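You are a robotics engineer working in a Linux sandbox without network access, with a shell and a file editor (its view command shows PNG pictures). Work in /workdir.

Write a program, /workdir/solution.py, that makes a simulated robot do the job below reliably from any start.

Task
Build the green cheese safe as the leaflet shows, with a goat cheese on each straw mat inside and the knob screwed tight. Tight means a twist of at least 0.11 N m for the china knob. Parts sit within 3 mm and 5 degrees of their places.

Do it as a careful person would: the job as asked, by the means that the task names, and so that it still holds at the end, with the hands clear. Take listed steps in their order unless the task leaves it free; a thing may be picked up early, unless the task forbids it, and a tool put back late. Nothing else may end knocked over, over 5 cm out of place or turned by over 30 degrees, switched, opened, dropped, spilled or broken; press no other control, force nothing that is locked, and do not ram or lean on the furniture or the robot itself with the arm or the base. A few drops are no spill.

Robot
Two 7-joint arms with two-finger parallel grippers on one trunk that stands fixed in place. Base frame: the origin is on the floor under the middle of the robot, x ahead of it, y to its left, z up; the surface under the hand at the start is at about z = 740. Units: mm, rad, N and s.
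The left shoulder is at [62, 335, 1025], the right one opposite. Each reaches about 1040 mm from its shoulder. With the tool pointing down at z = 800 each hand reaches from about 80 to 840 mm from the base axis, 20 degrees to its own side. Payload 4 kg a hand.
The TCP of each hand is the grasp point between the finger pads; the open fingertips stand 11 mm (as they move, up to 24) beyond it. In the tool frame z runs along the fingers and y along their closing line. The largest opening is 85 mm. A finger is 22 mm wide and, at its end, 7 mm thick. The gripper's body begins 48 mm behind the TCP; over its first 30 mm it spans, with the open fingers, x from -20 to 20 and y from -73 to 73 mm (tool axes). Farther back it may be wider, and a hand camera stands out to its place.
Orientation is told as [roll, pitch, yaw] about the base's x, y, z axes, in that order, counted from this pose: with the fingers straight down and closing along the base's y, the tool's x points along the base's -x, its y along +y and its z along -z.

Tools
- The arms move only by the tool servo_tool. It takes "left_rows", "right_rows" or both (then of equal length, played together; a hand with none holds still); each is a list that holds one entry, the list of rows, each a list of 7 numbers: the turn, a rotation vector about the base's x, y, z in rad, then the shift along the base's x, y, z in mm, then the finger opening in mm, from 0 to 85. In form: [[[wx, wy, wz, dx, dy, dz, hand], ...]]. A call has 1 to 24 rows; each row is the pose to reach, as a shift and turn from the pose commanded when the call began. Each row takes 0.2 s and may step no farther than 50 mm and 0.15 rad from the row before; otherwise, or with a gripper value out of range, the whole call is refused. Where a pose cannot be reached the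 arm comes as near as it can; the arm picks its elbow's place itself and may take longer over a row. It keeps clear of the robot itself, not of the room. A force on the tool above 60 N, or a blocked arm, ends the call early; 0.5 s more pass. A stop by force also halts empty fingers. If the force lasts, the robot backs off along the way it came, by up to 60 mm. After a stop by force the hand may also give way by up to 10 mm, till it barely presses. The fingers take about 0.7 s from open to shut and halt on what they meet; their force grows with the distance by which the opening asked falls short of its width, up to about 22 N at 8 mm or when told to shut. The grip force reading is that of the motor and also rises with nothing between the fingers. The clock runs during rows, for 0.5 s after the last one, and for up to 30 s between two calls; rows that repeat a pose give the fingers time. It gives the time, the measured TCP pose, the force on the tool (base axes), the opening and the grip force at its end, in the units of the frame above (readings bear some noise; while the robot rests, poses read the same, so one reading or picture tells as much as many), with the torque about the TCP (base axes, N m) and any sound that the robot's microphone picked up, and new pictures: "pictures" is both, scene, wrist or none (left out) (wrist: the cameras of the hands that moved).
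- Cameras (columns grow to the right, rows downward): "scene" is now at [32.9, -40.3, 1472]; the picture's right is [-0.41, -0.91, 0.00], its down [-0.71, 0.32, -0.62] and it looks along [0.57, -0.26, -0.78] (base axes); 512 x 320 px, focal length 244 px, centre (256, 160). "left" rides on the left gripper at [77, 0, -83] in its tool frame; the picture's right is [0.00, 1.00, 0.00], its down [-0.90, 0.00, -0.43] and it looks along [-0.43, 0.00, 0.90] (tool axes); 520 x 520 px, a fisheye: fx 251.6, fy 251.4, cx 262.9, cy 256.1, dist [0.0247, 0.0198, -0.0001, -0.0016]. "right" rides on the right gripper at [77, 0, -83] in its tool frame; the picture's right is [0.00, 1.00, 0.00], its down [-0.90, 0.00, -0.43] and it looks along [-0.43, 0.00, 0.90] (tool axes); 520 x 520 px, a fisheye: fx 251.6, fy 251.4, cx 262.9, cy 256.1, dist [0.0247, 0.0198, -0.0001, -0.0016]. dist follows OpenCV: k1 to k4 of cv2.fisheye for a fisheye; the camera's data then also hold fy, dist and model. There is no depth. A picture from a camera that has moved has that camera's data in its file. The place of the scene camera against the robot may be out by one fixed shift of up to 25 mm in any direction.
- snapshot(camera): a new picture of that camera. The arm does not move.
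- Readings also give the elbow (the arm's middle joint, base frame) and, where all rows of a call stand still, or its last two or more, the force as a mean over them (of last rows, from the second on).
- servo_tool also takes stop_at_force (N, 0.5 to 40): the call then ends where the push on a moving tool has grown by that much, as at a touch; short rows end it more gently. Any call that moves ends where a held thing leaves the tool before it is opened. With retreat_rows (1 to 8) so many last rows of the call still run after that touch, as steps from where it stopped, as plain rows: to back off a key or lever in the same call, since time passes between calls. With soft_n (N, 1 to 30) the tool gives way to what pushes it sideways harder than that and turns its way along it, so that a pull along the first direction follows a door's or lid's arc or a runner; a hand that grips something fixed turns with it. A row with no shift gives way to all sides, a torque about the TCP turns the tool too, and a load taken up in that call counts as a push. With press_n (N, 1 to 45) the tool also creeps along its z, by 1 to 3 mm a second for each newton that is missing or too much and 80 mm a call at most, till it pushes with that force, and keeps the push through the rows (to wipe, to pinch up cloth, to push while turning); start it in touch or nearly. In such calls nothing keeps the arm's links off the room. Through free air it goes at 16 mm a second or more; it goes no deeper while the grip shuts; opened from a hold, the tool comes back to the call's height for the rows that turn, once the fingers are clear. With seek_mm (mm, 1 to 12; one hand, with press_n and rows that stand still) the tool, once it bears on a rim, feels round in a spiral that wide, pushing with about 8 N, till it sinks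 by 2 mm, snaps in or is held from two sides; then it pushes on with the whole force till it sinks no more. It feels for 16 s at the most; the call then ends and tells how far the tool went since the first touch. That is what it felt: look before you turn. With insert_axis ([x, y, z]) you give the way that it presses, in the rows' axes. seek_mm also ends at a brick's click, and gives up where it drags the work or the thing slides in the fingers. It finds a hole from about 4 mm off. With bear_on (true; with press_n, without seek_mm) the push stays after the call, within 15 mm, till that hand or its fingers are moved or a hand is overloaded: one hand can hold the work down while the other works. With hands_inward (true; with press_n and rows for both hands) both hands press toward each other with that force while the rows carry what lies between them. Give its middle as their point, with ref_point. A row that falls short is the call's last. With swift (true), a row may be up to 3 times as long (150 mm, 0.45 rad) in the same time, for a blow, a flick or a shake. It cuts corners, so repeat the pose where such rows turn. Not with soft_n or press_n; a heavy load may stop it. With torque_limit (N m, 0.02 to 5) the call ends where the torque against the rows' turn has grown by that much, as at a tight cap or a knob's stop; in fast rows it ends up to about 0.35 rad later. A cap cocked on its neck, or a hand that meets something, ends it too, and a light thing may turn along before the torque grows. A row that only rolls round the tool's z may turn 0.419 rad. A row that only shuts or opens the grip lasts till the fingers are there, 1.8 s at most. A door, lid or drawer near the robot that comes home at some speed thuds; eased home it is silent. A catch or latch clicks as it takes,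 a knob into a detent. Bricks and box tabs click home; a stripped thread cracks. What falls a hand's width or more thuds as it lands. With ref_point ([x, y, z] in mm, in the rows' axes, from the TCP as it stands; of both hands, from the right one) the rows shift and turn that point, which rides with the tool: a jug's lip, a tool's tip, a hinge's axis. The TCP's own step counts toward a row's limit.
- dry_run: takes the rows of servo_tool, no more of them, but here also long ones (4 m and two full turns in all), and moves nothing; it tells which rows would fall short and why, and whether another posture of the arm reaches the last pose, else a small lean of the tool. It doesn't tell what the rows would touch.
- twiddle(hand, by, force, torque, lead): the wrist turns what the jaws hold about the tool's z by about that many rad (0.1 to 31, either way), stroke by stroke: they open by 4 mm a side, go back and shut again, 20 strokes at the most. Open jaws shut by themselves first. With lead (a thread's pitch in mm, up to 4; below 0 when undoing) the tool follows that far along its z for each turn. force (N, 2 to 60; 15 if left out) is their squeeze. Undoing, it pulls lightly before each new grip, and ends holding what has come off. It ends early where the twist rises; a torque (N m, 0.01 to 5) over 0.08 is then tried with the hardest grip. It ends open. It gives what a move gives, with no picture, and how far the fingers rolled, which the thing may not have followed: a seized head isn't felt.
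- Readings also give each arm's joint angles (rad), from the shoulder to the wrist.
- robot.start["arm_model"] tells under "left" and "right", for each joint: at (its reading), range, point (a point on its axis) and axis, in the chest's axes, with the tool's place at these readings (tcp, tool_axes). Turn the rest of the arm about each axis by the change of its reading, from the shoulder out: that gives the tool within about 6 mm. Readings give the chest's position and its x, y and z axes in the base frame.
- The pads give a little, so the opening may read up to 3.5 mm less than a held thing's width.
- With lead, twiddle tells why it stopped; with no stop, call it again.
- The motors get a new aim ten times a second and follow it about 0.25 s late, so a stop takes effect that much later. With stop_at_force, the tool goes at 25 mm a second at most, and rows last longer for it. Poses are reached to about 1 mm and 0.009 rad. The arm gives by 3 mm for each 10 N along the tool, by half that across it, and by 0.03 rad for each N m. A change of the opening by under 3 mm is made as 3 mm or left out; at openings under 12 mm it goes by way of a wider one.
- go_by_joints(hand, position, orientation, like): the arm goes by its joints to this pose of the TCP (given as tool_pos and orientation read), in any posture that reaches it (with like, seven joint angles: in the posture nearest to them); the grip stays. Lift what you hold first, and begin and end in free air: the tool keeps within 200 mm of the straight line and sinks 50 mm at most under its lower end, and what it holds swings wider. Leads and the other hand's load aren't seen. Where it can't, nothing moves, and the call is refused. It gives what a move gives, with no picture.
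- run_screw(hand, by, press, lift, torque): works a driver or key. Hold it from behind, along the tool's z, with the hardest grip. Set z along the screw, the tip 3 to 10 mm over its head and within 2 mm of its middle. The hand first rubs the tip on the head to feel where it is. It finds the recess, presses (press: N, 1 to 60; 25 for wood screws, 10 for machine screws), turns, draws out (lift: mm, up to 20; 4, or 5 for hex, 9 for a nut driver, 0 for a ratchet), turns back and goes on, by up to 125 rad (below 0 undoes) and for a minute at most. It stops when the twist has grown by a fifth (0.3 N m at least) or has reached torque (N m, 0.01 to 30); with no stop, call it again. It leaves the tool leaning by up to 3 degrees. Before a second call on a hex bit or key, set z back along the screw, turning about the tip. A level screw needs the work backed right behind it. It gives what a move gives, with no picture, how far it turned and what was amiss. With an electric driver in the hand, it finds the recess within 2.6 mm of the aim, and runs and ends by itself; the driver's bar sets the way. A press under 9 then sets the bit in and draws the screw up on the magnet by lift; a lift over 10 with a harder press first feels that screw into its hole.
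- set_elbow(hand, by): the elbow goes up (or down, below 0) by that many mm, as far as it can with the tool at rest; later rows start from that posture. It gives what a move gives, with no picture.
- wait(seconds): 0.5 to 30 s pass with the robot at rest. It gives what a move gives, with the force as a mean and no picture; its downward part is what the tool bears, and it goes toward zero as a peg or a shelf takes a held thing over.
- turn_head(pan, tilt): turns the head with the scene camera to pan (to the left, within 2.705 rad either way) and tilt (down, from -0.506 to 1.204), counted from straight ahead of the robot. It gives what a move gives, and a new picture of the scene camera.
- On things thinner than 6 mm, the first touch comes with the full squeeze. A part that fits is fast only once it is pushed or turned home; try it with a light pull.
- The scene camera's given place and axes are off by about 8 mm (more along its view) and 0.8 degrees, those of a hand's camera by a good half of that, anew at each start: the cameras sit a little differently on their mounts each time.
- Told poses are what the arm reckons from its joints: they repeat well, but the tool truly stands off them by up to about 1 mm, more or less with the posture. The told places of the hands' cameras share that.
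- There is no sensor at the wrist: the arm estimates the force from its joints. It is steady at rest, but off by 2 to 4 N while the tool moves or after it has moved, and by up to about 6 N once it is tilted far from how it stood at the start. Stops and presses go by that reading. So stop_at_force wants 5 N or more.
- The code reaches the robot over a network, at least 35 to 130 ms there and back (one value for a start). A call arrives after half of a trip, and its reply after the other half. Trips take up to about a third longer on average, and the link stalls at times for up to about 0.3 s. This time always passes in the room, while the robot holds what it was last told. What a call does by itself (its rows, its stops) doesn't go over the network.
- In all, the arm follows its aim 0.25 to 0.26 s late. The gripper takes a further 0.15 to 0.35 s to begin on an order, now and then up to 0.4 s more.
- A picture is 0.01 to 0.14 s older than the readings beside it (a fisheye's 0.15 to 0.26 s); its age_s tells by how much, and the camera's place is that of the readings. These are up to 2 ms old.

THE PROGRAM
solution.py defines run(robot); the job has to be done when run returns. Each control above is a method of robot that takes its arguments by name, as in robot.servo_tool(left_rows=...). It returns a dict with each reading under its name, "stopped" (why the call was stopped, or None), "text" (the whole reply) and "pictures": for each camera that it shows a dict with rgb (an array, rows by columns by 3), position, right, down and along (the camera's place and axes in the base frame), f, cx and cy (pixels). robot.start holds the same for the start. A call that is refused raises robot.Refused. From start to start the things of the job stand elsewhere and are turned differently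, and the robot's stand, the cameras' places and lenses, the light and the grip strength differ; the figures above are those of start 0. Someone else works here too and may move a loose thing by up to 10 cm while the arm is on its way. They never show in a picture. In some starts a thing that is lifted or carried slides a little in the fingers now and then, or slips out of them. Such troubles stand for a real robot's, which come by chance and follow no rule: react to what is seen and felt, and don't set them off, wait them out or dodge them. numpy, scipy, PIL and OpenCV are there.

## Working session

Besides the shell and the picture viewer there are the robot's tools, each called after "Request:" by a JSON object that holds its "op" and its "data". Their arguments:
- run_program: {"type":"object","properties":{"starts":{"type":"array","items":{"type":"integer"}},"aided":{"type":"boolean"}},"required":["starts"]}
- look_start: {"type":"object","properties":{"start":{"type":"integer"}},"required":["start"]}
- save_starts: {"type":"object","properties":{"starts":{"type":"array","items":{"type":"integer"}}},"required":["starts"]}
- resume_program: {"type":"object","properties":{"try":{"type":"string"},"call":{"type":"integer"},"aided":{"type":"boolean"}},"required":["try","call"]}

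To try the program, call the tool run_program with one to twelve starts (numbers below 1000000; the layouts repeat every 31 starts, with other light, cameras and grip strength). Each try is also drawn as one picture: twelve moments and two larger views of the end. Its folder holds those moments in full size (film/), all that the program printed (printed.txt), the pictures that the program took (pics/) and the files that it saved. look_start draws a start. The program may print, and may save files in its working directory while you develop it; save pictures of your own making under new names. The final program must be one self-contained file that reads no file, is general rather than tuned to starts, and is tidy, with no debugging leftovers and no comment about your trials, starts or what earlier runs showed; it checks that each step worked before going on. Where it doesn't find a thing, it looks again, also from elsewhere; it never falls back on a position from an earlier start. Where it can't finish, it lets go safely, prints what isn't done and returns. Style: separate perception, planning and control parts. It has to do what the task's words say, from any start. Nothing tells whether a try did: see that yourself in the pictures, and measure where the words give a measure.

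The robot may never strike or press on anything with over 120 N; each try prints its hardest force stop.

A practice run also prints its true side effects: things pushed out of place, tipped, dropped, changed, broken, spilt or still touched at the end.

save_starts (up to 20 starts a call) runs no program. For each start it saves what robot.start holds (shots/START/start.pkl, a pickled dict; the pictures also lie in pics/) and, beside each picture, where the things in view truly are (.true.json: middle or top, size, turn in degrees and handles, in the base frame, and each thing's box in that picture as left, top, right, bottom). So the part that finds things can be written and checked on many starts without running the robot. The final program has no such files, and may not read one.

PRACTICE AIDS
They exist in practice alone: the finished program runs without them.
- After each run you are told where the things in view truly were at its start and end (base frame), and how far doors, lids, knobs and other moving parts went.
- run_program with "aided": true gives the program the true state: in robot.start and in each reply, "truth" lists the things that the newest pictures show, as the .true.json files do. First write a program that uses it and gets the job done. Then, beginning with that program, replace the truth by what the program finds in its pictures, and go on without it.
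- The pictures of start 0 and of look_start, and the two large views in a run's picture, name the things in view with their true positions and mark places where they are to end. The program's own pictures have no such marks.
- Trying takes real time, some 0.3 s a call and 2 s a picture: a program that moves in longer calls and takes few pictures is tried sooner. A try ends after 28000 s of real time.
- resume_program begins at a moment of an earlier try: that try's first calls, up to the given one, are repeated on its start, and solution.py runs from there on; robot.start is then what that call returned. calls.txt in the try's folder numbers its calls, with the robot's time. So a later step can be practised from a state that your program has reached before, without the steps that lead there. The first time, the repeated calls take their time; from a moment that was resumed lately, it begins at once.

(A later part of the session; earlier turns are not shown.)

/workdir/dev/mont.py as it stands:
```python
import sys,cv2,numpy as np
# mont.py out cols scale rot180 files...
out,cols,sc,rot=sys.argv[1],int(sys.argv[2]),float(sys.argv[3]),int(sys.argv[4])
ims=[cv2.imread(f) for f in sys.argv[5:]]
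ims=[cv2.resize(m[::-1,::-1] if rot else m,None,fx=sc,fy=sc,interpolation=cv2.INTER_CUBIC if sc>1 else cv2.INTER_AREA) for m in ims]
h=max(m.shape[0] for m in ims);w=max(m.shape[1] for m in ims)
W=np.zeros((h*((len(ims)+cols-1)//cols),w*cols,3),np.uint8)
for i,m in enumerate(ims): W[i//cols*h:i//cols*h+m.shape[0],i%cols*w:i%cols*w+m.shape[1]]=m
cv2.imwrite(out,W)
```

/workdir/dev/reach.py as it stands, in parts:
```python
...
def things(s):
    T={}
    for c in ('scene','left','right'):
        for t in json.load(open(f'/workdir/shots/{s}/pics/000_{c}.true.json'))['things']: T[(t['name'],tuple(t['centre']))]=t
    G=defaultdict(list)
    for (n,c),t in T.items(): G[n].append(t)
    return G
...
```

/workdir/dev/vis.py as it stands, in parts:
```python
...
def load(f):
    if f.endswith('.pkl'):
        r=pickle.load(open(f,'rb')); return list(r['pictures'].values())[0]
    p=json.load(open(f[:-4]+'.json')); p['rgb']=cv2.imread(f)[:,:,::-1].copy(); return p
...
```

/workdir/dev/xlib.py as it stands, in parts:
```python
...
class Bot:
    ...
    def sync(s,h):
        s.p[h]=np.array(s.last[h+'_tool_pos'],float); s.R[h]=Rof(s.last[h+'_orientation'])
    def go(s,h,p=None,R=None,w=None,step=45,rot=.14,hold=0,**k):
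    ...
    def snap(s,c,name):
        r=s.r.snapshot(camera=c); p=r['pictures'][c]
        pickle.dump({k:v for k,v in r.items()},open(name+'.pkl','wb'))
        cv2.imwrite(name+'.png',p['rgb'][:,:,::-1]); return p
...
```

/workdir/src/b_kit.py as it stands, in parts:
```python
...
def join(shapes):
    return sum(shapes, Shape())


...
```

```bash
cd /workdir; cat dev/reach.py dev/vis.py dev/t1.py dev/t2.py dev/e4.py dev/e3.py; ls runs/004_start1 runs/005_start1 runs/006_start1; cat shots/1/pics/*scene.true.json | head -60
```

```text
import json,pickle,numpy as np
from collections import defaultdict
def things(s):
    T={}
    for c in ('scene','left','right'):
        for t in json.load(open(f'/workdir/shots/{s}/pics/000_{c}.true.json'))['things']: T[(t['name'],tuple(t['centre']))]=t
    G=defaultdict(list)
    for (n,c),t in T.items(): G[n].append(t)
    return G
S={'L':np.array([62,335,1025.]),'R':np.array([62,-335,1025.])}
def m(h,x,y,z): return 735-np.linalg.norm(np.array([x,y,z+309.5])-S[h])
if __name__=='__main__':
  print('trial: far-left post at carry height',m('R',599,118,1000),' at hover',m('R',599,118,872), 'retreat', m('R',603,79,990))
  for s in range(31):
    G=things(s); f=G['cheese safe floor'][0]; r=G['cheese safe roof'][0]
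    a=np.radians(f['yaw']); M=np.array([[np.cos(a),-np.sin(a)],[np.sin(a),np.cos(a)]])
    def marg(c):
        po=min(m('R',*(c+M@[i*68,j*68]),900) for i in(1,-1) for j in(1,-1))
        pa=min(m('R',*(c+M@np.array(d)*68),980) for d in((1,0),(0,1),(-1,0),(0,-1)))
        return po,pa,m('L',*c,965),m('R',*c,965)
    c=np.array(f['centre'][:2])
    need=next(d for d in range(0,300,5) if min(marg(c-[d,0])[:2])>10)
    needL=next(d for d in range(0,300,5) if marg(c-[d,0])[2]>10)
    ext=lambda t,h:(abs(np.cos(np.radians(t['yaw'])))+abs(np.sin(np.radians(t['yaw']))))*h
    xmin=min(r['centre'][0]-ext(r,88),np.mean([p['centre'][0] for p in G['gauze panel']])-ext(G['gauze panel'][0],72),*[q['centre'][0]-25 for q in G['goat cheese']+G['china knob']])
    print(s,c,'post %d panel %d L %d R %d'%marg(c),'| need',need,'needL',needL,'room %d'%(c[0]-ext(f,88)-xmin),'| roofpick L %d R %d'%(m('L',*r['centre'][:2],820),m('R',*r['centre'][:2],820)),'postpick %d'%min(m('R',*p['centre'][:2],870) for p in G['grooved post']),'cheese %d knob %d'%(min(m('L',*p['centre'][:2],800) for p in G['goat cheese']),m('L',*G['china knob'][0]['centre'][:2],810)))
import numpy as np, cv2, pickle, json
def load(f):
    if f.endswith('.pkl'):
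        r=pickle.load(open(f,'rb')); return list(r['pictures'].values())[0]
    p=json.load(open(f[:-4]+'.json')); p['rgb']=cv2.imread(f)[:,:,::-1].copy(); return p
def proj(p,X):
    X=np.asarray(X,float); M=np.array([p['right'],p['down'],p['along']],float)
    c=(X-np.array(p['position']))@M.T
    if 'dist' not in p:
        return np.stack([p['cx']+p['f']*c[...,0]/c[...,2],p['cy']+p['f']*c[...,1]/c[...,2]],-1)
    r=np.hypot(c[...,0],c[...,1])+1e-9; t=np.arctan2(r,c[...,2]); k=p['dist']; t2=t*t
    td=t*(1+t2*(k[0]+t2*(k[1]+t2*(k[2]+t2*k[3]))))
    return np.stack([p['cx']+p['f']*td*c[...,0]/r,p['cy']+p['fy']*td*c[...,1]/r],-1)
def rect(p,o,u,v,half,res=4,grid=10):
    # image x along u, image y along v
    hx,hy=(half,half) if np.isscalar(half) else half
    a=np.arange(-hx*res,hx*res+1)/res; b=np.arange(-hy*res,hy*res+1)/res
    A,B=np.meshgrid(a,b)
    X=np.array(o,float)+A[...,None]*np.array(u)+B[...,None]*np.array(v)
    m=proj(p,X).astype(np.float32)
    im=cv2.remap(p['rgb'],m[...,0],m[...,1],cv2.INTER_CUBIC)[:,:,::-1].copy()
    if grid:
        for x in range(-int(hx)//grid*grid,int(hx)+1,grid):
            for y in range(-int(hy)//grid*grid,int(hy)+1,grid):
                cv2.circle(im,(int((x+hx)*res),int((y+hy)*res)),1 if (x%50 or y%50) else 3,(255,0,255) if x and y else (0,0,255),-1)
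    return im
def top(p,c,yaw,half,res=4,grid=10):
    a=np.radians(yaw); ex=np.array([np.cos(a),np.sin(a),0]); ey=np.array([-np.sin(a),np.cos(a),0])
    return rect(p,c,-ey,-ex,half,res,grid)
def mont(ims,cols,out):
    h=max(m.shape[0] for m in ims);w=max(m.shape[1] for m in ims)
    W=np.zeros((h*((len(ims)+cols-1)//cols),w*cols,3),np.uint8)
    for i,m in enumerate(ims):
        if m.ndim==2: m=np.dstack([m]*3)
        W[i//cols*h:i//cols*h+m.shape[0],i%cols*w:i%cols*w+m.shape[1]]=m
    cv2.imwrite(out,W)
from pv import *
import time
ims=[]
for s in (10,15,20):
    L=pickle.load(open(f'/workdir/runs/007_start{s}/log.pkl','rb'))
    for h,idx in (('right',(3,4,5)),('left',(7,8,9))):
        t=[x for x in L[idx[0]]['truth'] if x['name']=='cheese safe floor'][0]
        m=np.zeros(6); V=[mkview(L[i],h,m) for i in idx]; t0=time.time()
        P,q=calibrate(V,FLOOR,flat(*t['centre'][:2],740,D(t['yaw'])))
        print(s,h,'mount',m[:3],np.degrees(m[3:]),'tool',CAM[:3,:3]@m[:3],'pose',P[:2,3],np.degrees(yaw_of(P)).round(2),'true',t['centre'][:2],t['yaw'],'q %.2f'%q,'%.2fs'%(time.time()-t0))
        V=[mkview(L[i],h,m) for i in idx]
        for v in V:
            f=Fit([v],FLOOR,P,ON_TABLE,reaches=(3,2)); g=Fit([v],FLOOR,P,(5,5,5,.02,.02,.02),reaches=(3,2,2)); print('    ',f.change*[1,1,57.3],round(f.quality,2),f.count,g.change*[1,1,1,57,57,57],round(g.quality,2))
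        if s!=15: ims.append(overlay(V[1],[(FLOOR,P)],1.4))
mont(ims,2,'/workdir/v/a.png')
from pv import *
ims=[]
L=pickle.load(open(f'/workdir/runs/007_start15/log.pkl','rb'))
m=np.zeros(6); h='right'; V=[mkview(L[i],h,m) for i in (3,4,5)]; P,q=calibrate(V,FLOOR,flat(625,-143,740,D(83)))
def fingers(w,tip=None):
    tip=finger_length(w) if tip is None else tip
    return join(Shape.solid(np.array([(x,s*y,z) for x in(-11,11) for y in(w/2,w/2+7) for z in(tip,tip-37.5)]),DARK) for s in(-1,1))
for i in (1,2):
    v=mkview(L[i],h,m); v.clear[:]=1; v.raw=np.clip(255*(v.raw/255.)**.6,0,255).astype(np.uint8)
    ims.append(overlay(v,[(fingers(v.opening),v.tool)],4,(90,285,440,400),mask=False))
m1=np.zeros(6)
r5='/workdir/runs/005_start1/';r6='/workdir/runs/006_start1/';r4='/workdir/runs/004_start1/'
v=pk(r5+'p_above.pkl',m1,40); v.raw=np.clip(255*(v.raw/255.)**.6,0,255).astype(np.uint8); ims.append(overlay(v,[],4,(90,285,440,400),mask=False))
mont(ims,1,'/workdir/v/a.png')
def run(robot):
    b=Bot(robot); D=np.radians
    def both(pl,pr,Rl,Rr):
        rows={}
        n=1
        for h,p,R in(('left',pl,Rl),('right',pr,Rr)):
            d=np.array(p,float)-b.p[h]; rv=Rot.from_matrix(R@b.R[h].T).as_rotvec(); rows[h]=(rv,d); b.p[h]=np.array(p,float); b.R[h]=R
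            n=max(n,int(np.ceil(np.linalg.norm(d)/48)),int(np.ceil(np.linalg.norm(rv)/.145)))
        a={h+'_rows':[[[*map(float,rv*min(i,n)/n),*map(float,d*min(i,n)/n),85.] for i in range(1,n+2)]] for h,(rv,d) in rows.items()}
        b.last=robot.servo_tool(pictures='wrist',**a); keep()
    log=[]
    def keep():
        log.append(b.last); pickle.dump(log,open('log.pkl','wb'))
    def go(h,*a,**k):
        b.go(h,*a,hold=1,pictures='wrist',**k); b.show(h); keep()
    both([540,200,1000],[540,-250,1000],down(),down())
    (F,fy,_),=truth(b.last,'cheese safe floor'); F=np.array(F); fx=F[0]; fy=F[1]
    both([min(fx,680),fy+250,940],[min(fx-10,680),fy-240,960],down(),down())
    both([min(fx+110,730),fy+300,920],[min(fx+110,740),fy-280,950],down(),down())
    b.go('left',[520,380,960])
    go('right',[min(fx-10,690),fy,880],down())
    go('right',[min(fx-30,690),fy-10,850],down(D(-90)))
    go('right',[min(fx+0,690),fy-50,880],down(D(-170)))
    b.go('right',[min(fx-30,690),fy,820],down(D(-60)),w=60)
    b.go('right',[min(fx-30,690),fy,795])
    b.go('right',[min(fx-30,690),fy,775],step=4,stop_at_force=7); b.show('right','touch')
    b.go('right',b.p['right']+[-60,0,0],step=6,press_n=12); b.show('right','drag'); print(b.last['text'])
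    go('right',b.p['right']+[0,0,90],w=85)
    print('floor',F,truth(b.last,'cheese safe floor'))
    b.go('right',[500,-350,1000],down())
    fx-=60
    go('left',[fx-10,fy+20,880],down())
    go('left',[fx-30,fy+20,850],down(D(90)))
    go('left',[fx,fy+60,880],down(D(170)))
    print(robot.dry_run(left_rows=[[[0,0,0,300,0,0,85]]]))
    r=robot.servo_tool(left_rows=[[[0,0,0,40*i,0,20*i,85] for i in range(1,7)]]); print(r['text'],r['stopped'])
    r=robot.servo_tool(left_rows=[[[0,0,0,-40*i,0,0,85] for i in range(1,3)]]); print(r['left_tool_pos'])
def run(robot):
    b=Bot(robot)
    F=np.array([527,54,768.]); FR=rz(-3.3)
    b.go('left',[520,300,1000],down(0.3))
    h='right'
    D=np.radians
    b.go(h,[480,100,990])
    for P,y0,c,y1 in (([638,-230],3,[68,68],-93.3),([644,-346],-87,[68,-68],-3.3),([641,-288],3,[-68,-68],-3.3)):
        b.go(h,[P[0],P[1],990],down(D(y0)),w=40); b.go(h,[P[0],P[1],845],hold=1)
        b.go(h,w=0,hold=4); b.show(h,'grip')
        b.go(h,[P[0],P[1],865],step=8); b.go(h,[P[0],P[1],1000])
        t=F+FR@[c[0],c[1],0]
        b.go(h,[t[0],t[1],1000],down(D(y1))); b.go(h,[t[0],t[1],872],hold=2); b.show(h,'over')
        b.go(h,[t[0],t[1],850],step=3,stop_at_force=10); b.show(h,'ins')
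        b.go(h,w=40,hold=3); b.go(h,[t[0],t[1],990])
    r=robot.snapshot(camera='right'); print('post',truth(r,'grooved post'))
    b.go(h,[500,54,925],down(),w=85,hold=2); b.snap(h,'posts_in')
    b.go(h,[560,54,925],down(D(-90)),w=85,hold=2); b.snap(h,'posts_in2')
    b.go(h,[500,54,990],down(),w=24)
    for i,(P,c,y1) in enumerate((([492,-141],[0,68],-3.3),([491,-183],[68,0],-93.3),([490,-225],[-68,0],-93.3),([489,-267],[0,-68],-3.3))):
        b.go(h,[P[0],P[1],990],down(D(-1)),w=24); b.go(h,[P[0],P[1],842],hold=1); 
        if i==0: b.snap(h,f'n_at{i}')
        b.go(h,w=0,hold=4); b.show(h,'grip')
        b.go(h,[P[0],P[1],870],step=8); b.go(h,[P[0],P[1],1000])
        t=F+FR@[c[0],c[1],0]
        b.go(h,[t[0],t[1],1000],down(D(y1))); b.go(h,[t[0],t[1],983],hold=2); b.show(h,'over'); b.snap(h,f'n_over{i}')
        if i==0:
            b.go('left',[t[0]+10,t[1]+120,930],down(D(90),0,0)@Rot.from_rotvec([0,0,0]).as_matrix(),hold=1)
            b.go('left',[t[0]+10,t[1]+170,930],Rot.from_rotvec([-1.2,0,0]).as_matrix()@down(D(90)),hold=2); b.show('left'); b.snap('left','n_side')
            b.go('left',[520,330,1000],down(0.3))
        b.go(h,[t[0],t[1],955],step=4,stop_at_force=8); b.show(h,'ins')
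        if not b.last['stopped']:
            b.go(h,[t[0],t[1],860],step=5,stop_at_force=10); b.show(h,'ins2')
        b.snap(h,f'n_in{i}')
        b.go(h,w=24,hold=3); b.go(h,[t[0],t[1],990])
    r=robot.snapshot(camera='right'); print('panels',truth(r,'gauze panel'))
    b.go(h,[500,54,935],down(),w=85,hold=2); b.snap(h,'panels_in')
    b.go(h,[480,-300,1000],down())
    h='left'
    b.go(h,[585,264,900],down(0),w=55); b.go(h,[585,264,791],hold=2); b.snap(h,'r_at'); b.go(h,w=0,hold=4); b.show(h,'roof grip')
    b.go(h,[585,264,960],hold=2); b.show(h,'roof lift'); b.snap(h,'r_held')
    b.go(h,[527,54,960],down(D(-1.3))); b.go(h,[527,54,939],hold=2); b.show(h,'over'); b.snap(h,'r_over')
    b.go(h,[527,54,914],step=3,stop_at_force=10); b.show(h,'ins'); b.snap(h,'r_in')
    b.go(h,w=55,hold=3); b.go(h,[527,54,1000]); b.snap(h,'r_done')
    b.go(h,[703,417,1000],down(0.3),w=55);b.go(h,[703,417,773],hold=2); b.snap(h,'k_at'); b.go(h,w=0,hold=4); b.show(h,'knob grip')
    b.go(h,[703,417,990]); b.snap(h,'k_held'); b.go(h,[527,54,990],down(1.2)); b.go(h,[527,54,963],hold=2); b.snap(h,'k_over')
    b.go('right',[527,-90,940],Rot.from_rotvec([1.1,0,0]).as_matrix()@down(D(-90)),hold=2); b.show('right'); b.snap('right','k_side')
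    b.go(h,[527,54,940],step=2,stop_at_force=7); b.show(h,'k touch'); b.snap('right','k_side2')
    r=robot.twiddle(hand='left',by=6.28,force=20,lead=1.0); print(r['text']); b.snap('right','k_side3')
runs/004_start1:
calls.txt
cheese.pkl
cheese.png
film
film.png
floor.pkl
floor.png
knob.pkl
knob.png
leaf0.pkl
leaf0.png
leaf1.pkl
leaf1.png
leaf2.pkl
leaf2.png
leaf3.pkl
leaf3.png
leaf4.pkl
leaf4.png
leaf5.pkl
leaf5.png
panels.pkl
panels.png
panels2.pkl
panels2.png
pics
posts.pkl
posts.png
posts2.pkl
posts2.png
posts3.pkl
posts3.png
printed.txt
roof.pkl
roof.png
solution.py

runs/005_start1:
calls.txt
chg47.pkl
chg47.png
chg48.5.pkl
chg48.5.png
chl47.pkl
chl47.png
chl48.5.pkl
chl48.5.png
cho47.pkl
cho47.png
cho48.5.pkl
cho48.5.png
film
film.png
p_above.pkl
p_above.png
p_at.pkl
p_at.png
p_done.pkl
p_done.png
p_grip.pkl
p_grip.png
p_held.pkl
p_held.png
p_in.pkl
p_in.png
p_over.pkl
p_over.png
p_side.pkl
p_side.png
p_side2.pkl
p_side2.png
p_side3.pkl
p_side3.png
pics
printed.txt
solution.py

runs/006_start1:
calls.txt
film
film.png
k_at.pkl
k_at.png
k_held.pkl
k_held.png
k_over.pkl
k_over.png
k_side.pkl
k_side.png
k_side2.pkl
k_side2.png
k_side3.pkl
k_side3.png
n_at0.pkl
n_at0.png
n_in0.pkl
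n_in0.png
n_in1.pkl
n_in1.png
n_in2.pkl
n_in2.png
n_in3.pkl
n_in3.png
n_over0.pkl
n_over0.png
n_over1.pkl
n_over1.png
n_over2.pkl
n_over2.png
n_over3.pkl
n_over3.png
n_side.pkl
n_side.png
panels_in.pkl
panels_in.png
pics
posts_in.pkl
posts_in.png
posts_in2.pkl
posts_in2.png
printed.txt
r_at.pkl
r_at.png
r_done.pkl
r_done.png
r_held.pkl
r_held.png
r_in.pkl
r_in.png
r_over.pkl
r_over.png
solution.py
{"time_s": 0.0, "things": [{"name": "cheese safe floor", "centre": [527.0, 54.0, 754.0], "size": [176.0, 176.0, 28.0], "yaw": 177.0, "tilt": 0, "foot_top_z": [740.0, 768.0], "box": [214, 152, 261, 191]}, {"name": "grooved post", "centre": [635.0, -172.0, 810.0], "size": [26.0, 26.0, 128.0], "yaw": -87.0, "tilt": 0, "foot_top_z": [746.0, 874.0], "box": [287, 131, 297, 152]}, {"name": "gauze panel", "centre": [492.0, -141.0, 794.0], "size": [119.0, 6.0, 99.0], "yaw": -1.0, "tilt": 0, "foot_top_z": [745.0, 844.0], "box": [285, 153, 291, 189]}, {"name": "grooved post", "centre": [638.0, -230.0, 810.0], "size": [26.0, 26.0, 128.0], "yaw": -87.0, "tilt": 0, "foot_top_z": [746.0, 874.0], "box": [300, 130, 311, 151]}, {"name": "gauze panel", "centre": [491.0, -183.0, 794.0], "size": [119.0, 6.0, 99.0], "yaw": -1.0, "tilt": 0, "foot_top_z": [745.0, 844.0], "box": [294, 153, 303, 189]}, {"name": "grooved post", "centre": [641.0, -288.0, 810.0], "size": [26.0, 26.0, 128.0], "yaw": 3.0, "tilt": 0, "foot_top_z": [746.0, 874.0], "box": [312, 129, 325, 151]}, {"name": "gauze panel", "centre": [490.0, -225.0, 794.0], "size": [119.0, 6.0, 99.0], "yaw": -1.0, "tilt": 0, "foot_top_z": [745.0, 844.0], "box": [304, 153, 314, 189]}, {"name": "grooved post", "centre": [644.0, -346.0, 810.0], "size": [26.0, 26.0, 128.0], "yaw": 3.0, "tilt": 0, "foot_top_z": [746.0, 874.0], "box": [325, 128, 338, 150]},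 {"name": "gauze panel", "centre": [489.0, -267.0, 794.0], "size": [119.0, 6.0, 99.0], "yaw": -1.0, "tilt": 0, "foot_top_z": [745.0, 844.0], "box": [314, 153, 326, 189]}, {"name": "goat cheese", "centre": [777.0, 342.0, 756.0], "size": [50.0, 50.0, 32.0], "yaw": -175.0, "tilt": 0, "foot_top_z": [740.0, 772.0], "box": [177, 126, 187, 135]}, {"name": "goat cheese", "centre": [595.0, 413.0, 756.0], "size": [50.0, 50.0, 32.0], "yaw": 14.0, "tilt": 0, "foot_top_z": [740.0, 772.0], "box": [151, 153, 165, 165]}, {"name": "cheese safe roof", "centre": [585.0, 264.0, 768.0], "size": [176.0, 176.0, 57.0], "yaw": -92.0, "tilt": 0, "foot_top_z": [740.0, 797.0], "box": [166, 146, 215, 180]}, {"name": "china knob", "centre": [703.0, 417.0, 757.0], "size": [33.0, 33.0, 34.0], "yaw": -69.0, "tilt": 0, "foot_top_z": [740.0, 774.0], "box": [159, 137, 167, 145]}, {"name": "panel holder", "centre": [490.0, -204.0, 752.0], "size": [160.0, 144.0, 24.0], "yaw": -91.0, "tilt": 0, "foot_top_z": [740.0, 764.0], "box": [281, 162, 325, 195]}, {"name": "post holder", "centre": [640.0, -259.0, 750.0], "size": [216.0, 52.0, 20.0], "yaw": -87.0, "tilt": 0, "foot_top_z": [740.0, 760.0], "box": [284, 143, 334, 157]}, {"name": "cheese safe leaflet", "centre": [811.0, 31.0, 873.0], "size": [420.0, 193.0, 265.0], "yaw": -88.0, "tilt": 0, "foot_top_z": [740.0, 1005.0], "box": [193, 70, 292, 142]}]}
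```

View /workdir/start0/pics/000_scene.png

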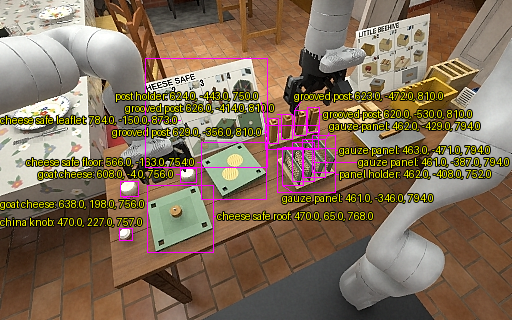

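```bash
cd /workdir; python3 dev/reach.py; python3 - <<'E'
import sys; sys.path.insert(0,'dev')
from reach import *
for s in range(31):
    G=things(s)
    c=lambda n:[(int(t['centre'][0]),int(t['centre'][1])) for t in G[n]]
    y=lambda n:int(G[n][0]['yaw'])
    print(s,'F',c('cheese safe floor')[0],y('cheese safe floor'),'R',c('cheese safe roof')[0],y('cheese safe roof'),'C',c('goat cheese'),'K',c('china knob'),'rack',c('panel holder'),y('panel holder'),'hold',c('post holder'),y('post holder'),'L',c('cheese safe leaflet'),y('cheese safe leaflet'))
E
```

```text
trial: far-left post at carry height -22.96982129897492  at hover 15.229029482294322 retreat 0.5428875693285136
0 [ 566. -163.] post 93 panel 79 L -16 R 146 | need 0 needL 40 room 84 | roofpick L 234 R 154 postpick 124 cheese 86 knob 302
1 [527.  54.] post 8 panel 26 L 137 R 79 | need 5 needL 0 room 17 | roofpick L 196 R -67 postpick 119 cheese 14 knob 81
2 [647. -93.] post 1 panel -14 L -31 R 54 | need 30 needL 60 room 23 | roofpick L 148 R 5 postpick -10 cheese -87 knob 45
3 [457.  44.] post 66 panel 76 L 184 R 133 | need 0 needL 0 room -17 | roofpick L 236 R -73 postpick 134 cheese 34 knob 75
4 [514.  39.] post 27 panel 43 L 139 R 97 | need 0 needL 0 room 44 | roofpick L 307 R -24 postpick 138 cheese 44 knob 284
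5 [588.  47.] post -33 panel -17 L 85 R 38 | need 60 needL 0 room 89 | roofpick L 276 R -34 postpick 62 cheese -43 knob 104
6 [611. -80.] post 14 panel 17 L 2 R 80 | need 0 needL 10 room 115 | roofpick L 241 R 67 postpick 77 cheese -49 knob 87
7 [593. -62.] post 21 panel 25 L 26 R 87 | need 0 needL 0 room 36 | roofpick L 199 R 24 postpick 56 cheese -112 knob 11
8 [588. -17.] post 4 panel 9 L 54 R 71 | need 10 needL 0 room 66 | roofpick L 237 R -3 postpick 101 cheese 5 knob 76
9 [529. -93.] post 100 panel 85 L 54 R 152 | need 0 needL 0 room -19 | roofpick L 214 R 62 postpick 67 cheese 59 knob 15
10 [653.  -1.] post -61 panel -41 L 10 R 11 | need 90 needL 0 room 109 | roofpick L 232 R -41 postpick 28 cheese 35 knob 125
11 [521.  45.] post 33 panel 21 L 137 R 88 | need 0 needL 0 room -6 | roofpick L 267 R -51 postpick 82 cheese 12 knob 116
12 [ 575. -102.] post 50 panel 65 L 16 R 118 | need 0 needL 0 room -6 | roofpick L 188 R 51 postpick 73 cheese 11 knob 203
13 [512. -21.] post 68 panel 69 L 109 R 132 | need 0 needL 0 room 47 | roofpick L 313 R 29 postpick 124 cheese 155 knob 65
14 [699. -30.] post -88 panel -66 L -40 R -14 | need 115 needL 65 room 97 | roofpick L 192 R -31 postpick 0 cheese 38 knob -62
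15 [ 625. -143.] post 24 panel 27 L -44 R 89 | need 0 needL 80 room 4 | roofpick L 112 R 48 postpick 27 cheese -21 knob -15
16 [573.  14.] post -3 panel 12 L 81 R 67 | need 20 needL 0 room 36 | roofpick L 240 R 1 postpick 86 cheese 49 knob 95
17 [649. -48.] post -32 panel -27 L -8 R 35 | need 50 needL 25 room 45 | roofpick L 163 R -42 postpick 16 cheese -11 knob 229
18 [511. -67.] post 89 panel 100 L 82 R 155 | need 0 needL 0 room 29 | roofpick L 241 R 66 postpick 180 cheese 168 knob 344
19 [ 524. -102.] post 99 panel 97 L 51 R 160 | need 0 needL 0 room 60 | roofpick L 238 R 119 postpick 145 cheese 89 knob 377
20 [710. -74.] post -76 panel -70 L -70 R -6 | need 100 needL 105 room 114 | roofpick L 152 R -2 postpick 31 cheese -67 knob 172
21 [534.  -1.] post 37 panel 45 L 104 R 105 | need 0 needL 0 room 90 | roofpick L 330 R 25 postpick 127 cheese 165 knob 199
22 [607. -59.] post 10 panel 10 L 17 R 75 | need 0 needL 0 room 29 | roofpick L 181 R 25 postpick 59 cheese 18 knob -12
23 [ 529. -118.] post 99 panel 101 L 38 R 162 | need 0 needL 0 room 1 | roofpick L 154 R 43 postpick 89 cheese -4 knob 146
24 [542. -50.] post 60 panel 59 L 71 R 123 | need 0 needL 0 room 31 | roofpick L 224 R 50 postpick 67 cheese 4 knob 88
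25 [581.  37.] post -19 panel -11 L 86 R 49 | need 40 needL 0 room 77 | roofpick L 250 R -108 postpick 111 cheese 91 knob 271
26 [ 634. -117.] post 7 panel 11 L -35 R 73 | need 5 needL 65 room 67 | roofpick L 158 R 62 postpick 31 cheese -4 knob 22
27 [652.  -7.] post -56 panel -42 L 8 R 15 | need 85 needL 5 room 90 | roofpick L 117 R -69 postpick 27 cheese -126 knob -47
28 [604.   3.] post -20 panel -10 L 52 R 49 | need 40 needL 0 room 50 | roofpick L 215 R -16 postpick 20 cheese -12 knob 27
29 [571. -69.] post 49 panel 42 L 38 R 108 | need 0 needL 0 room -6 | roofpick L 199 R -25 postpick 15 cheese -21 knob -2
30 [613.  35.] post -44 panel -34 L 59 R 25 | need 75 needL 0 room 114 | roofpick L 277 R -1 postpick 65 cheese 16 knob 57
0 F (566, -163) -82 R (470, 65) -90 C [(608, -4), (638, 198)] K [(470, 227)] rack [(462, -408)] -89 hold [(624, -443)] -93 L [(784, -150)] -90
1 F (527, 54) 177 R (585, 264) -92 C [(777, 342), (595, 413)] K [(703, 417)] rack [(490, -204)] -91 hold [(640, -259)] -87 L [(811, 31)] -88Traceback (most recent call last):
  File "<stdin>", line 7, in <module>
  File "<stdin>", line 6, in <lambda>
IndexError: list index out of range
```

```bash
cd /workdir; python3 dev/mont.py v/a.png 3 1 1 runs/005_start1/p_at.png runs/005_start1/p_over.png runs/006_start1/n_over0.png runs/006_start1/r_over.png runs/006_start1/k_over.png runs/006_start1/panels_in.png
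```

```text
(no output)
```

View /workdir/v/a.png

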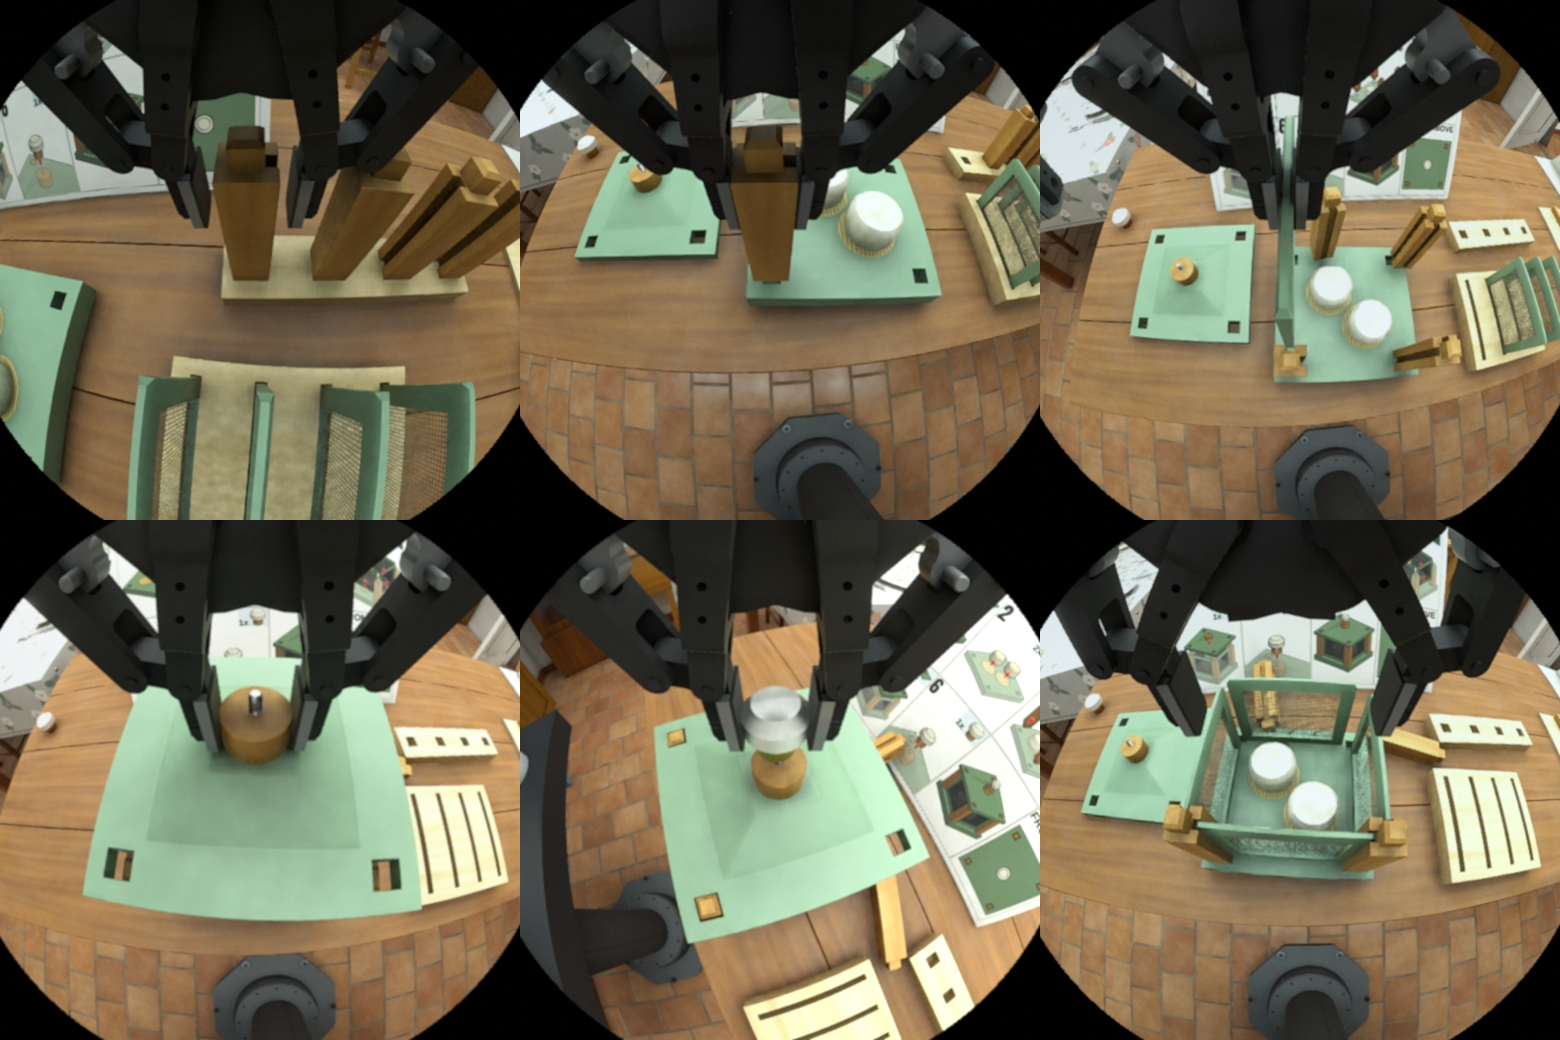

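```bash
cd /workdir; cat > dev/laytab.py <<'E'
import sys; sys.path.insert(0,'/workdir/dev')
from reach import *
for s in range(31):
    G=things(s)
    c=lambda n:' '.join('%d,%d'%tuple(t['centre'][:2]) for t in G[n])
    y=lambda n:int(G[n][0]['yaw']) if G[n] else None
    print(s,'F',c('cheese safe floor'),y('cheese safe floor'),'| R',c('cheese safe roof'),y('cheese safe roof'),'| C',c('goat cheese'),'| K',c('china knob'),'| rack',c('panel holder'),y('panel holder'),'| hold',c('post holder'),y('post holder'),'| L',c('cheese safe leaflet'),y('cheese safe leaflet'))
E
python3 dev/laytab.py; python3 - <<'E'
import pickle
r=pickle.load(open('/workdir/shots/1/start.pkl','rb'))
import pprint; pprint.pprint(r['arm_model'],width=200,compact=True); print([k for k in r])
for s in range(0,31,3):
    r=pickle.load(open(f'/workdir/shots/{s}/start.pkl','rb')); print(s,r['left_tool_pos'],r['right_tool_pos'],r['left_orientation'],r['right_orientation'],r['chest position'],r['head pan, tilt'])
E
```

```text
0 F 566,-163 -82 | R 470,65 -90 | C 608,-4 638,198 | K 470,227 | rack 462,-408 -89 | hold 624,-443 -93 | L 784,-150 -90
1 F 527,54 177 | R 585,264 -92 | C 777,342 595,413 | K 703,417 | rack 490,-204 -91 | hold 640,-259 -87 | L 811,31 -88
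2 F 647,-93 -73 | R 605,141 88 | C 875,239 766,165 | K 743,289 | rack 600,-342 -100 | hold  None | L  None
3 F 457,44 96 | R 548,303 -77 | C 612,100 757,330 | K 708,429 | rack 452,-161 -88 | hold 618,-239 -86 | L 767,-67 -91
4 F 514,39 -99 | R 475,294 -87 | C 746,292 623,365 | K 490,438 | rack 452,-188 -81 | hold 603,-250 -96 | L 773,-6 -91
5 F 588,47 -92 | R 506,285 -83 | C 653,317 834,282 | K 674,218 | rack 512,-199 -77 | hold 663,-182 -95 | L 828,-5 -93
6 F 611,-80 -91 | R 508,151 100 | C 836,240 675,141 | K 703,329 | rack 510,-307 -85 | hold 686,-306 -93 | L  None
7 F 593,-62 91 | R 558,163 -88 | C 708,184 901,250 | K 729,72 | rack 569,-276 -64 | hold 713,-296 -89 | L  None
8 F 588,-17 -86 | R 535,222 75 | C 690,157 783,262 | K 713,305 | rack  None | hold  None | L  None
9 F 529,-93 17 | R 531,136 -87 | C 681,78 689,196 | K 773,277 | rack 537,-310 -91 | hold 690,-394 -87 | L 834,-100 -90
10 F 653,-1 -13 | R 548,262 -107 | C 736,168 710,321 | K 660,409 | rack 595,-268 -92 | hold 728,-273 -94 | L  None
11 F 521,45 30 | R 516,299 16 | C 779,352 688,170 | K 672,299 | rack 510,-201 -117 | hold 671,-254 -91 | L 839,30 -90
12 F 575,-102 157 | R 556,126 1 | C 776,250 723,89 | K 580,261 | rack  None | hold  None | L  None
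13 F 512,-21 -82 | R 459,239 -94 | C 610,168 605,369 | K 725,322 | rack 461,-251 -108 | hold 627,-258 -91 | L 781,-18 -89
14 F 699,-30 -111 | R 582,219 -176 | C 535,65 747,242 | K 853,303 | rack 609,-272 -94 | hold 761,-292 -77 | L  None
15 F 625,-143 83 | R 612,63 -89 | C 723,205 760,55 | K 796,212 | rack 601,-350 -88 | hold 745,-380 -93 | L  None
16 F 573,14 -95 | R 531,219 -91 | C 742,355 638,360 | K 680,202 | rack 541,-231 -97 | hold 673,-263 -89 | L  None
17 F 649,-48 -89 | R 609,207 -85 | C 765,98 791,237 | K 559,336 | rack 589,-300 -90 | hold 749,-282 -91 | L  None
18 F 511,-67 -9 | R 508,152 -169 | C 543,308 622,326 | K 441,321 | rack 455,-293 -88 | hold 585,-341 -89 | L 776,-101 -90
19 F 524,-102 3 | R 486,99 -91 | C 693,229 562,253 | K 396,249 | rack 491,-331 -91 | hold 620,-343 -93 | L 772,-76 -89
20 F 710,-74 -94 | R 605,153 -79 | C 784,95 859,293 | K 616,318 | rack 606,-309 -97 | hold 734,-310 -93 | L  None
21 F 534,-1 93 | R 444,254 87 | C 392,46 624,293 | K 588,369 | rack 453,-229 -103 | hold 631,-242 -83 | L 789,-23 -90
22 F 607,-59 -85 | R 572,147 -91 | C 735,105 525,295 | K 799,254 | rack 576,-294 -79 | hold 713,-322 -89 | L  None
23 F 529,-118 176 | R 585,105 -171 | C 793,267 463,258 | K 639,266 | rack 520,-349 -103 | hold 678,-354 -95 | L 837,-110 -90
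24 F 542,-50 7 | R 528,155 -88 | C 787,300 674,293 | K 680,172 | rack 512,-278 -123 | hold 692,-270 -91 | L 836,-28 -90
25 F 581,37 -84 | R 535,355 92 | C 432,16 697,272 | K 487,176 | rack 505,-176 -92 | hold 642,-231 -86 | L 833,-3 -92
26 F 634,-117 -96 | R 573,90 0 | C 731,31 727,129 | K 757,211 | rack 562,-328 -71 | hold 742,-355 -92 | L  None
27 F 652,-7 -97 | R 655,198 91 | C 488,30 917,275 | K 839,318 | rack  None | hold  None | L  None
28 F 604,3 0 | R 558,220 -177 | C 801,259 710,146 | K 763,336 | rack 580,-261 -87 | hold 717,-226 -100 | L  None
29 F 571,-69 11 | R 574,218 -82 | C 806,226 724,251 | K 739,58 | rack 588,-286 -79 | hold 732,-248 -97 | L  None
30 F 613,35 -87 | R 499,249 -93 | C 665,360 770,426 | K 733,348 | rack  None | hold  None | L  None
{'left': {'at': [-0.08151, 0.19687, -0.52831, 1.5783, 0.10105, 1.39173, 2.68536],
          'axis': [[0.0, 0.0, -1.0], [-0.0814, 0.9967, 0.0], [0.1949, 0.0159, 0.9807], [0.4224, 0.901, -0.0986], [0.8837, -0.4335, -0.1763], [0.4406, 0.8977, 0.0007], [0.0019, -0.0002, -1.0]],
          'point': [[60.0, 330.0, -128.4], [59.6, 335.4, 0.0], [100.1, 345.1, 206.3], [138.4, 342.7, 413.3], [319.9, 246.6, 377.1], [413.4, 200.5, 358.5], [413.7, 200.3, 191.0]],
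          'range': [[-3.05433, 3.05433], [-2.19911, 2.19911], [-3.05433, 3.05433], [0.03491, 2.53073], [-3.05433, 3.05433], [-2.04204, 2.04204], [-3.05433, 3.05433]],
          'slides': [False, False, False, False, False, False, False],
          'tcp': [413.9, 200.3, 49.0],
          'tool_axes': [[-1.0, 0.0, -0.0019], [0.0, 1.0, -0.0002], [0.0019, -0.0002, -1.0]]},
 'right': {'at': [-0.15865, 0.53145, -0.80442, 1.35246, 0.37874, 1.41494, 2.50594],
           'axis': [[0.0, 0.0, 1.0], [0.158, 0.9874, 0.0], [-0.5005, 0.0801, -0.862], [-0.5037, 0.7829, 0.3652], [-0.7958, -0.585, 0.1564], [-0.5923, 0.8058, 0.0], [0.001, 0.0008, 1.0]],
           'point': [[60.0, -330.0, -128.4], [59.2, -335.3, 0.0], [163.4, -358.5, 181.4], [265.5, -370.3, 365.0], [428.2, -243.4, 334.8], [512.4, -181.3, 318.2], [512.1, -181.3, 150.7]],
           'range': [[-3.05433, 3.05433], [-2.19911, 2.19911], [-3.05433, 3.05433], [0.03491, 2.53073], [-3.05433, 3.05433], [-2.04204, 2.04204], [-3.05433, 3.05433]],
           'slides': [False, False, False, False, False, False, False],
           'tcp': [512.0, -181.4, 8.7],
           'tool_axes': [[-1.0, 0.0018, 0.001], [0.0018, 1.0, -0.0008], [-0.001, -0.0008, -1.0]]}}
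['stopped', 'text', 'time_s', 'left_tool_pos', 'left_orientation', 'left_contact_force', 'left_torque', 'left_gripper_width', 'left_finger_force', 'left_joint angles', 'left_elbow', 'right_tool_pos', 'right_orientation', 'right_contact_force', 'right_torque', 'right_gripper_width', 'right_finger_force', 'right_joint angles', 'right_elbow', 'chest position', 'chest axes', 'head pan, tilt', 'pictures', 'arm_model']
0 [458.1, 38.1, 989.3] [422.8, -341.8, 1096.4] [0.005, -0.004, -0.006] [0.002, 0.0, -0.002] [0.1, 0.0, 1024.9] [-0.426, 0.901]
3 [544.6, 311.2, 990.9] [426.1, -174.9, 1089.3] [0.0, 0.0, 0.001] [0.002, -0.002, -0.002] [-0.1, -0.1, 1024.8] [0.099, 0.937]
6 [435.1, 148.5, 1093.9] [471.6, -270.6, 1012.4] [0.0, 0.0, 0.0] [0.0, 0.0, 0.0] [-0.0, -0.0, 1024.7] [-0.126, 0.915]
9 [520.1, 156.9, 1036.3] [486.7, -241.6, 1046.3] [0.0, 0.0, 0.0] [0.0, -0.002, 0.0] [0.0, -0.1, 1024.9] [-0.084, 0.925]
12 [501.6, 209.8, 1037.1] [369.4, -686.1, 1043.0] [0.0, 0.0, 0.0] [0.0, -0.002, 0.0] [-0.0, 0.0, 1024.9] [-0.038, 0.906]
15 [447.5, 108.2, 1062.7] [443.0, -314.3, 1067.2] [0.0, -0.002, 0.002] [0.0, 0.0, 0.0] [0.0, 0.0, 1024.8] [-0.126, 0.85]
18 [440.1, 133.2, 1055.0] [500.0, -213.6, 1028.2] [0.0, 0.0, 0.0] [0.003, -0.002, -0.001] [0.1, 0.0, 1024.8] [-0.194, 0.988]
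21 [496.3, 221.8, 1036.2] [495.5, -223.4, 1049.8] [0.0, -0.002, 0.002] [0.0, 0.0, 0.0] [0.2, -0.0, 1024.7] [0.086, 0.991]
24 [442.1, 126.7, 1086.4] [496.3, -222.4, 1036.0] [0.0, 0.0, 0.0] [0.003, -0.003, -0.002] [-0.1, -0.1, 1024.8] [-0.072, 0.906]
27 [443.8, 121.5, 1090.9] [385.9, -673.0, 1031.1] [0.0, 0.0, 0.0] [0.0, 0.0, 0.0] [-0.1, -0.1, 1024.8] [-0.042, 0.754]
30 [419.8, 187.5, 1067.7] [432.3, -621.1, 1049.5] [0.0, 0.0, 0.0] [0.002, 0.002, -0.002] [-0.1, 0.1, 1024.9] [0.175, 0.834]
```

```bash
cd /workdir; tail -12 runs/006_start1/calls.txt | cut -c1-220; tail -22 runs/006_start1/printed.txt | cut -c1-600
cat > dev/e5.py <<'E'
def run(robot):
    b=Bot(robot)
    def tw(**k):
        r=robot.twiddle(hand='left',**k); b.last=r
        print(k,'->',{a:v for a,v in r.items() if a not in('pictures','text','truth') and not a.startswith(('right','chest','head'))}); print('TEXT',r['text'][-420:] )
        s=robot.snapshot(camera='left'); print([t for t in s.get('truth',[]) if 'knob' in t['name'] or 'roof' in t['name']])
        return r
    for i in range(5):
        r=tw(by=12.5,force=20,lead=1.0,torque=0.14)
        if r['stopped'] or 'tight' in r['text'] or 'rose' in r['text']: break
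    b.snap('right','k_side4'); b.snap('left','k_top')
    tw(by=1.5,force=30,lead=1.0,torque=0.16)
    b.sync('left'); b.go('left',b.p['left']+[0,0,60],w=60,hold=1); b.snap('left','k_top2')
E
cat dev/xlib.py dev/e5.py > solution.py
```

```text
172 274.2 s servo_tool
173 275.9 s servo_tool
174 276.0 s snapshot
175 278.4 s servo_tool
176 279.7 s servo_tool
177 279.8 s snapshot
178 283.6 s servo_tool
179 283.7 s snapshot
180 285.7 s servo_tool
181 285.8 s snapshot
182 319.4 s twiddle
183 319.5 s snapshot
left_orientation: [-0.001, 0.004, 1.205]
left_contact_force: [-2.0, 1.3, 0.1]
left_mean force: [-1.74, 1.15, -0.31]
left_torque: [-0.14, -0.27, -0.09]
left_gripper_width: 49.0
left_finger_force: 0.0
left_joint angles: [0.241, 0.681, -0.55, 1.271, 0.347, 1.279, 1.15]
left_elbow: [315.9, 273.9, 1354.0]
right_tool_pos: [527.3, -90.6, 939.6]
right_orientation: [-0.01, 1.101, -1.583]
right_contact_force: [0.4, 0.9, 1.4]
right_mean force: [0.3, 0.89, 1.3]
right_torque: [-0.44, -0.06, 0.18]
right_gripper_width: 85.3
right_finger_force: 0.0
right_joint angles: [-0.583, 0.941, -0.838, 1.754, -0.684, 0.773, 2.096]
right_elbow: [337.0, -522.0, 1277.1]
chest position: [-0.0, -0.1, 1024.9]
chest axes: [[1.0, 0.0, 0.0], [0.0, 1.0, 0.0], [0.0, 0.0, 1.0]]
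head pan, tilt: [-0.005, 0.92]
fingers rolled: 6.283
strokes: 4
```

Request:
{"op": "resume_program", "data": {"try": "runs/006_start1", "call": 182, "aided": true}}

```text
start 1: the program ran to its end; ended at 505 s after 12 calls; force stops 0; side effects: none; picture: runs/008_start1/film.png
truly, at the start (base frame, mm): cheese safe floor middle [527.0, 54.0, 754.0], turned 177.0 degrees; grooved post middle [635.0, -172.0, 810.0], turned -87.0 degrees; gauze panel middle [492.0, -141.0, 794.0], turned -1.0 degrees; grooved post middle [638.0, -230.0, 810.0], turned -87.0 degrees; gauze panel middle [491.0, -183.0, 794.0], turned -1.0 degrees; grooved post middle [641.0, -288.0, 810.0], turned 3.0 degrees; gauze panel middle [490.0, -225.0, 794.0], turned -1.0 degrees; grooved post middle [644.0, -346.0, 810.0], turned 3.0 degrees; gauze panel middle [489.0, -267.0, 794.0], turned -1.0 degrees; goat cheese middle [777.0, 342.0, 756.0], turned -175.0 degrees; goat cheese middle [595.0, 413.0, 756.0], turned 14.0 degrees; cheese safe roof middle [585.0, 264.0, 768.0], turned -92.0 degrees; china knob middle [703.0, 417.0, 757.0], turned -69.0 degrees; panel holder middle [490.0, -204.0, 752.0], turned -91.0 degrees; post holder middle [640.0, -259.0, 750.0], turned -87.0 degrees; cheese safe leaflet middle [811.0, 31.0, 873.0], turned -88.0 degrees
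truly, at the end (base frame, mm): cheese safe floor middle [526.0, 54.0, 754.0], turned 177.0 degrees; grooved post middle [462.0, 126.0, 818.0], turned -93.0 degrees; grooved post middle [668.0, 90.0, 779.0], turned 115.0 degrees; grooved post middle [454.0, -10.0, 818.0], turned -4.0 degrees; gauze panel middle [459.0, 58.0, 817.0], turned -93.0 degrees; grooved post middle [605.0, -95.0, 753.0], turned -17.0 degrees; gauze panel middle [526.0, -14.0, 817.0], turned -3.0 degrees; goat cheese middle [504.0, 33.0, 784.0], turned -177.0 degrees; cheese safe roof middle [527.0, 54.0, 896.0], turned -93.0 degrees; china knob middle [527.0, 54.0, 931.0], turned -127.0 degrees; panel holder middle [490.0, -204.0, 752.0], turned -91.0 degrees; post holder middle [639.0, -259.0, 750.0], turned -87.0 degrees; cheese safe leaflet middle [812.0, 31.0, 873.0], turned -88.0 degrees
rce': 20, 'lead': 1.0, 'torque': 0.14} -> {'stopped': 'the twist at the wrist rose to the torque asked for', 'time_s': 490.5, 'left_tool_pos': [529.1, 52.4, 957.8], 'left_orientation': [-0.017, -0.007, 0.403], 'left_contact_force': [-0.5, 0.4, 0.8], 'left_mean force': [0.02, 1.06, 0.61], 'left_torque': [-0.06, 0.03, 0.03], 'left_gripper_width': 49.0, 'left_finger_force': 0.0, 'left_joint angles': [0.199, 0.698, -0.632, 1.271, 0.407, 1.279, 1.913], 'left_elbow': [324.2, 284.0, 1349.1], 'fingers rolled': 7.714, 'strokes': 5}
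TEXT ]
right_torque: [-0.42, 0.04, 0.37]
right_gripper_width: 85.3
right_finger_force: 0.2
right_joint angles: [-0.585, 0.941, -0.84, 1.754, -0.681, 0.773, 2.094]
right_elbow: [336.9, -522.1, 1275.9]
chest position: [-0.0, -0.1, 1024.9]
chest axes: [[1.0, 0.0, 0.0], [0.0, 1.0, 0.0], [0.0, 0.0, 1.0]]
head pan, tilt: [-0.005, 0.92]
fingers rolled: 7.714
strokes: 5
stopped: the twist at the wrist rose to the torque asked for
[{'name': 'cheese safe roof', 'centre': [527.0, 53.0, 896.0], 'size': [176.0, 176.0, 57.0], 'yaw': -93.0, 'tilt': 0, 'foot_top_z': [867.0, 925.0]}, {'name': 'china knob', 'centre': [528.0, 53.0, 931.0], 'size': [33.0, 33.0, 34.0], 'yaw': -125.0, 'tilt': 0, 'foot_top_z': [914.0, 948.0]}]
{'by': 1.5, 'force': 30, 'lead': 1.0, 'torque': 0.16} -> {'stopped': 'the twist at the wrist rose to the torque asked for', 'time_s': 503.5, 'left_tool_pos': [529.2, 52.3, 958.7], 'left_orientation': [-0.01, -0.007, 0.288], 'left_contact_force': [-1.0, 0.4, 1.9], 'left_mean force': [-0.87, 0.6, 1.71], 'left_torque': [-0.01, -0.14, 0.02], 'left_gripper_width': 49.0, 'left_finger_force': 0.1, 'left_joint angles': [0.19, 0.709, -0.658, 1.262, 0.426, 1.297, 2.016], 'left_elbow': [327.0, 285.2, 1347.1], 'fingers rolled': 0.035, 'strokes': 2}
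TEXT ]
right_torque: [-0.38, 0.03, 0.35]
right_gripper_width: 85.3
right_finger_force: 0.2
right_joint angles: [-0.585, 0.941, -0.84, 1.754, -0.681, 0.773, 2.094]
right_elbow: [336.9, -522.1, 1275.9]
chest position: [-0.0, -0.1, 1024.9]
chest axes: [[1.0, 0.0, 0.0], [0.0, 1.0, 0.0], [0.0, 0.0, 1.0]]
head pan, tilt: [-0.005, 0.92]
fingers rolled: 0.035
strokes: 2
stopped: the twist at the wrist rose to the torque asked for
[{'name': 'cheese safe roof', 'centre': [527.0, 54.0, 896.0], 'size': [176.0, 176.0, 57.0], 'yaw': -93.0, 'tilt': 0, 'foot_top_z': [867.0, 925.0]}, {'name': 'china knob', 'centre': [527.0, 54.0, 931.0], 'size': [33.0, 33.0, 34.0], 'yaw': -127.0, 'tilt': 0, 'foot_top_z': [914.0, 948.0]}]
```

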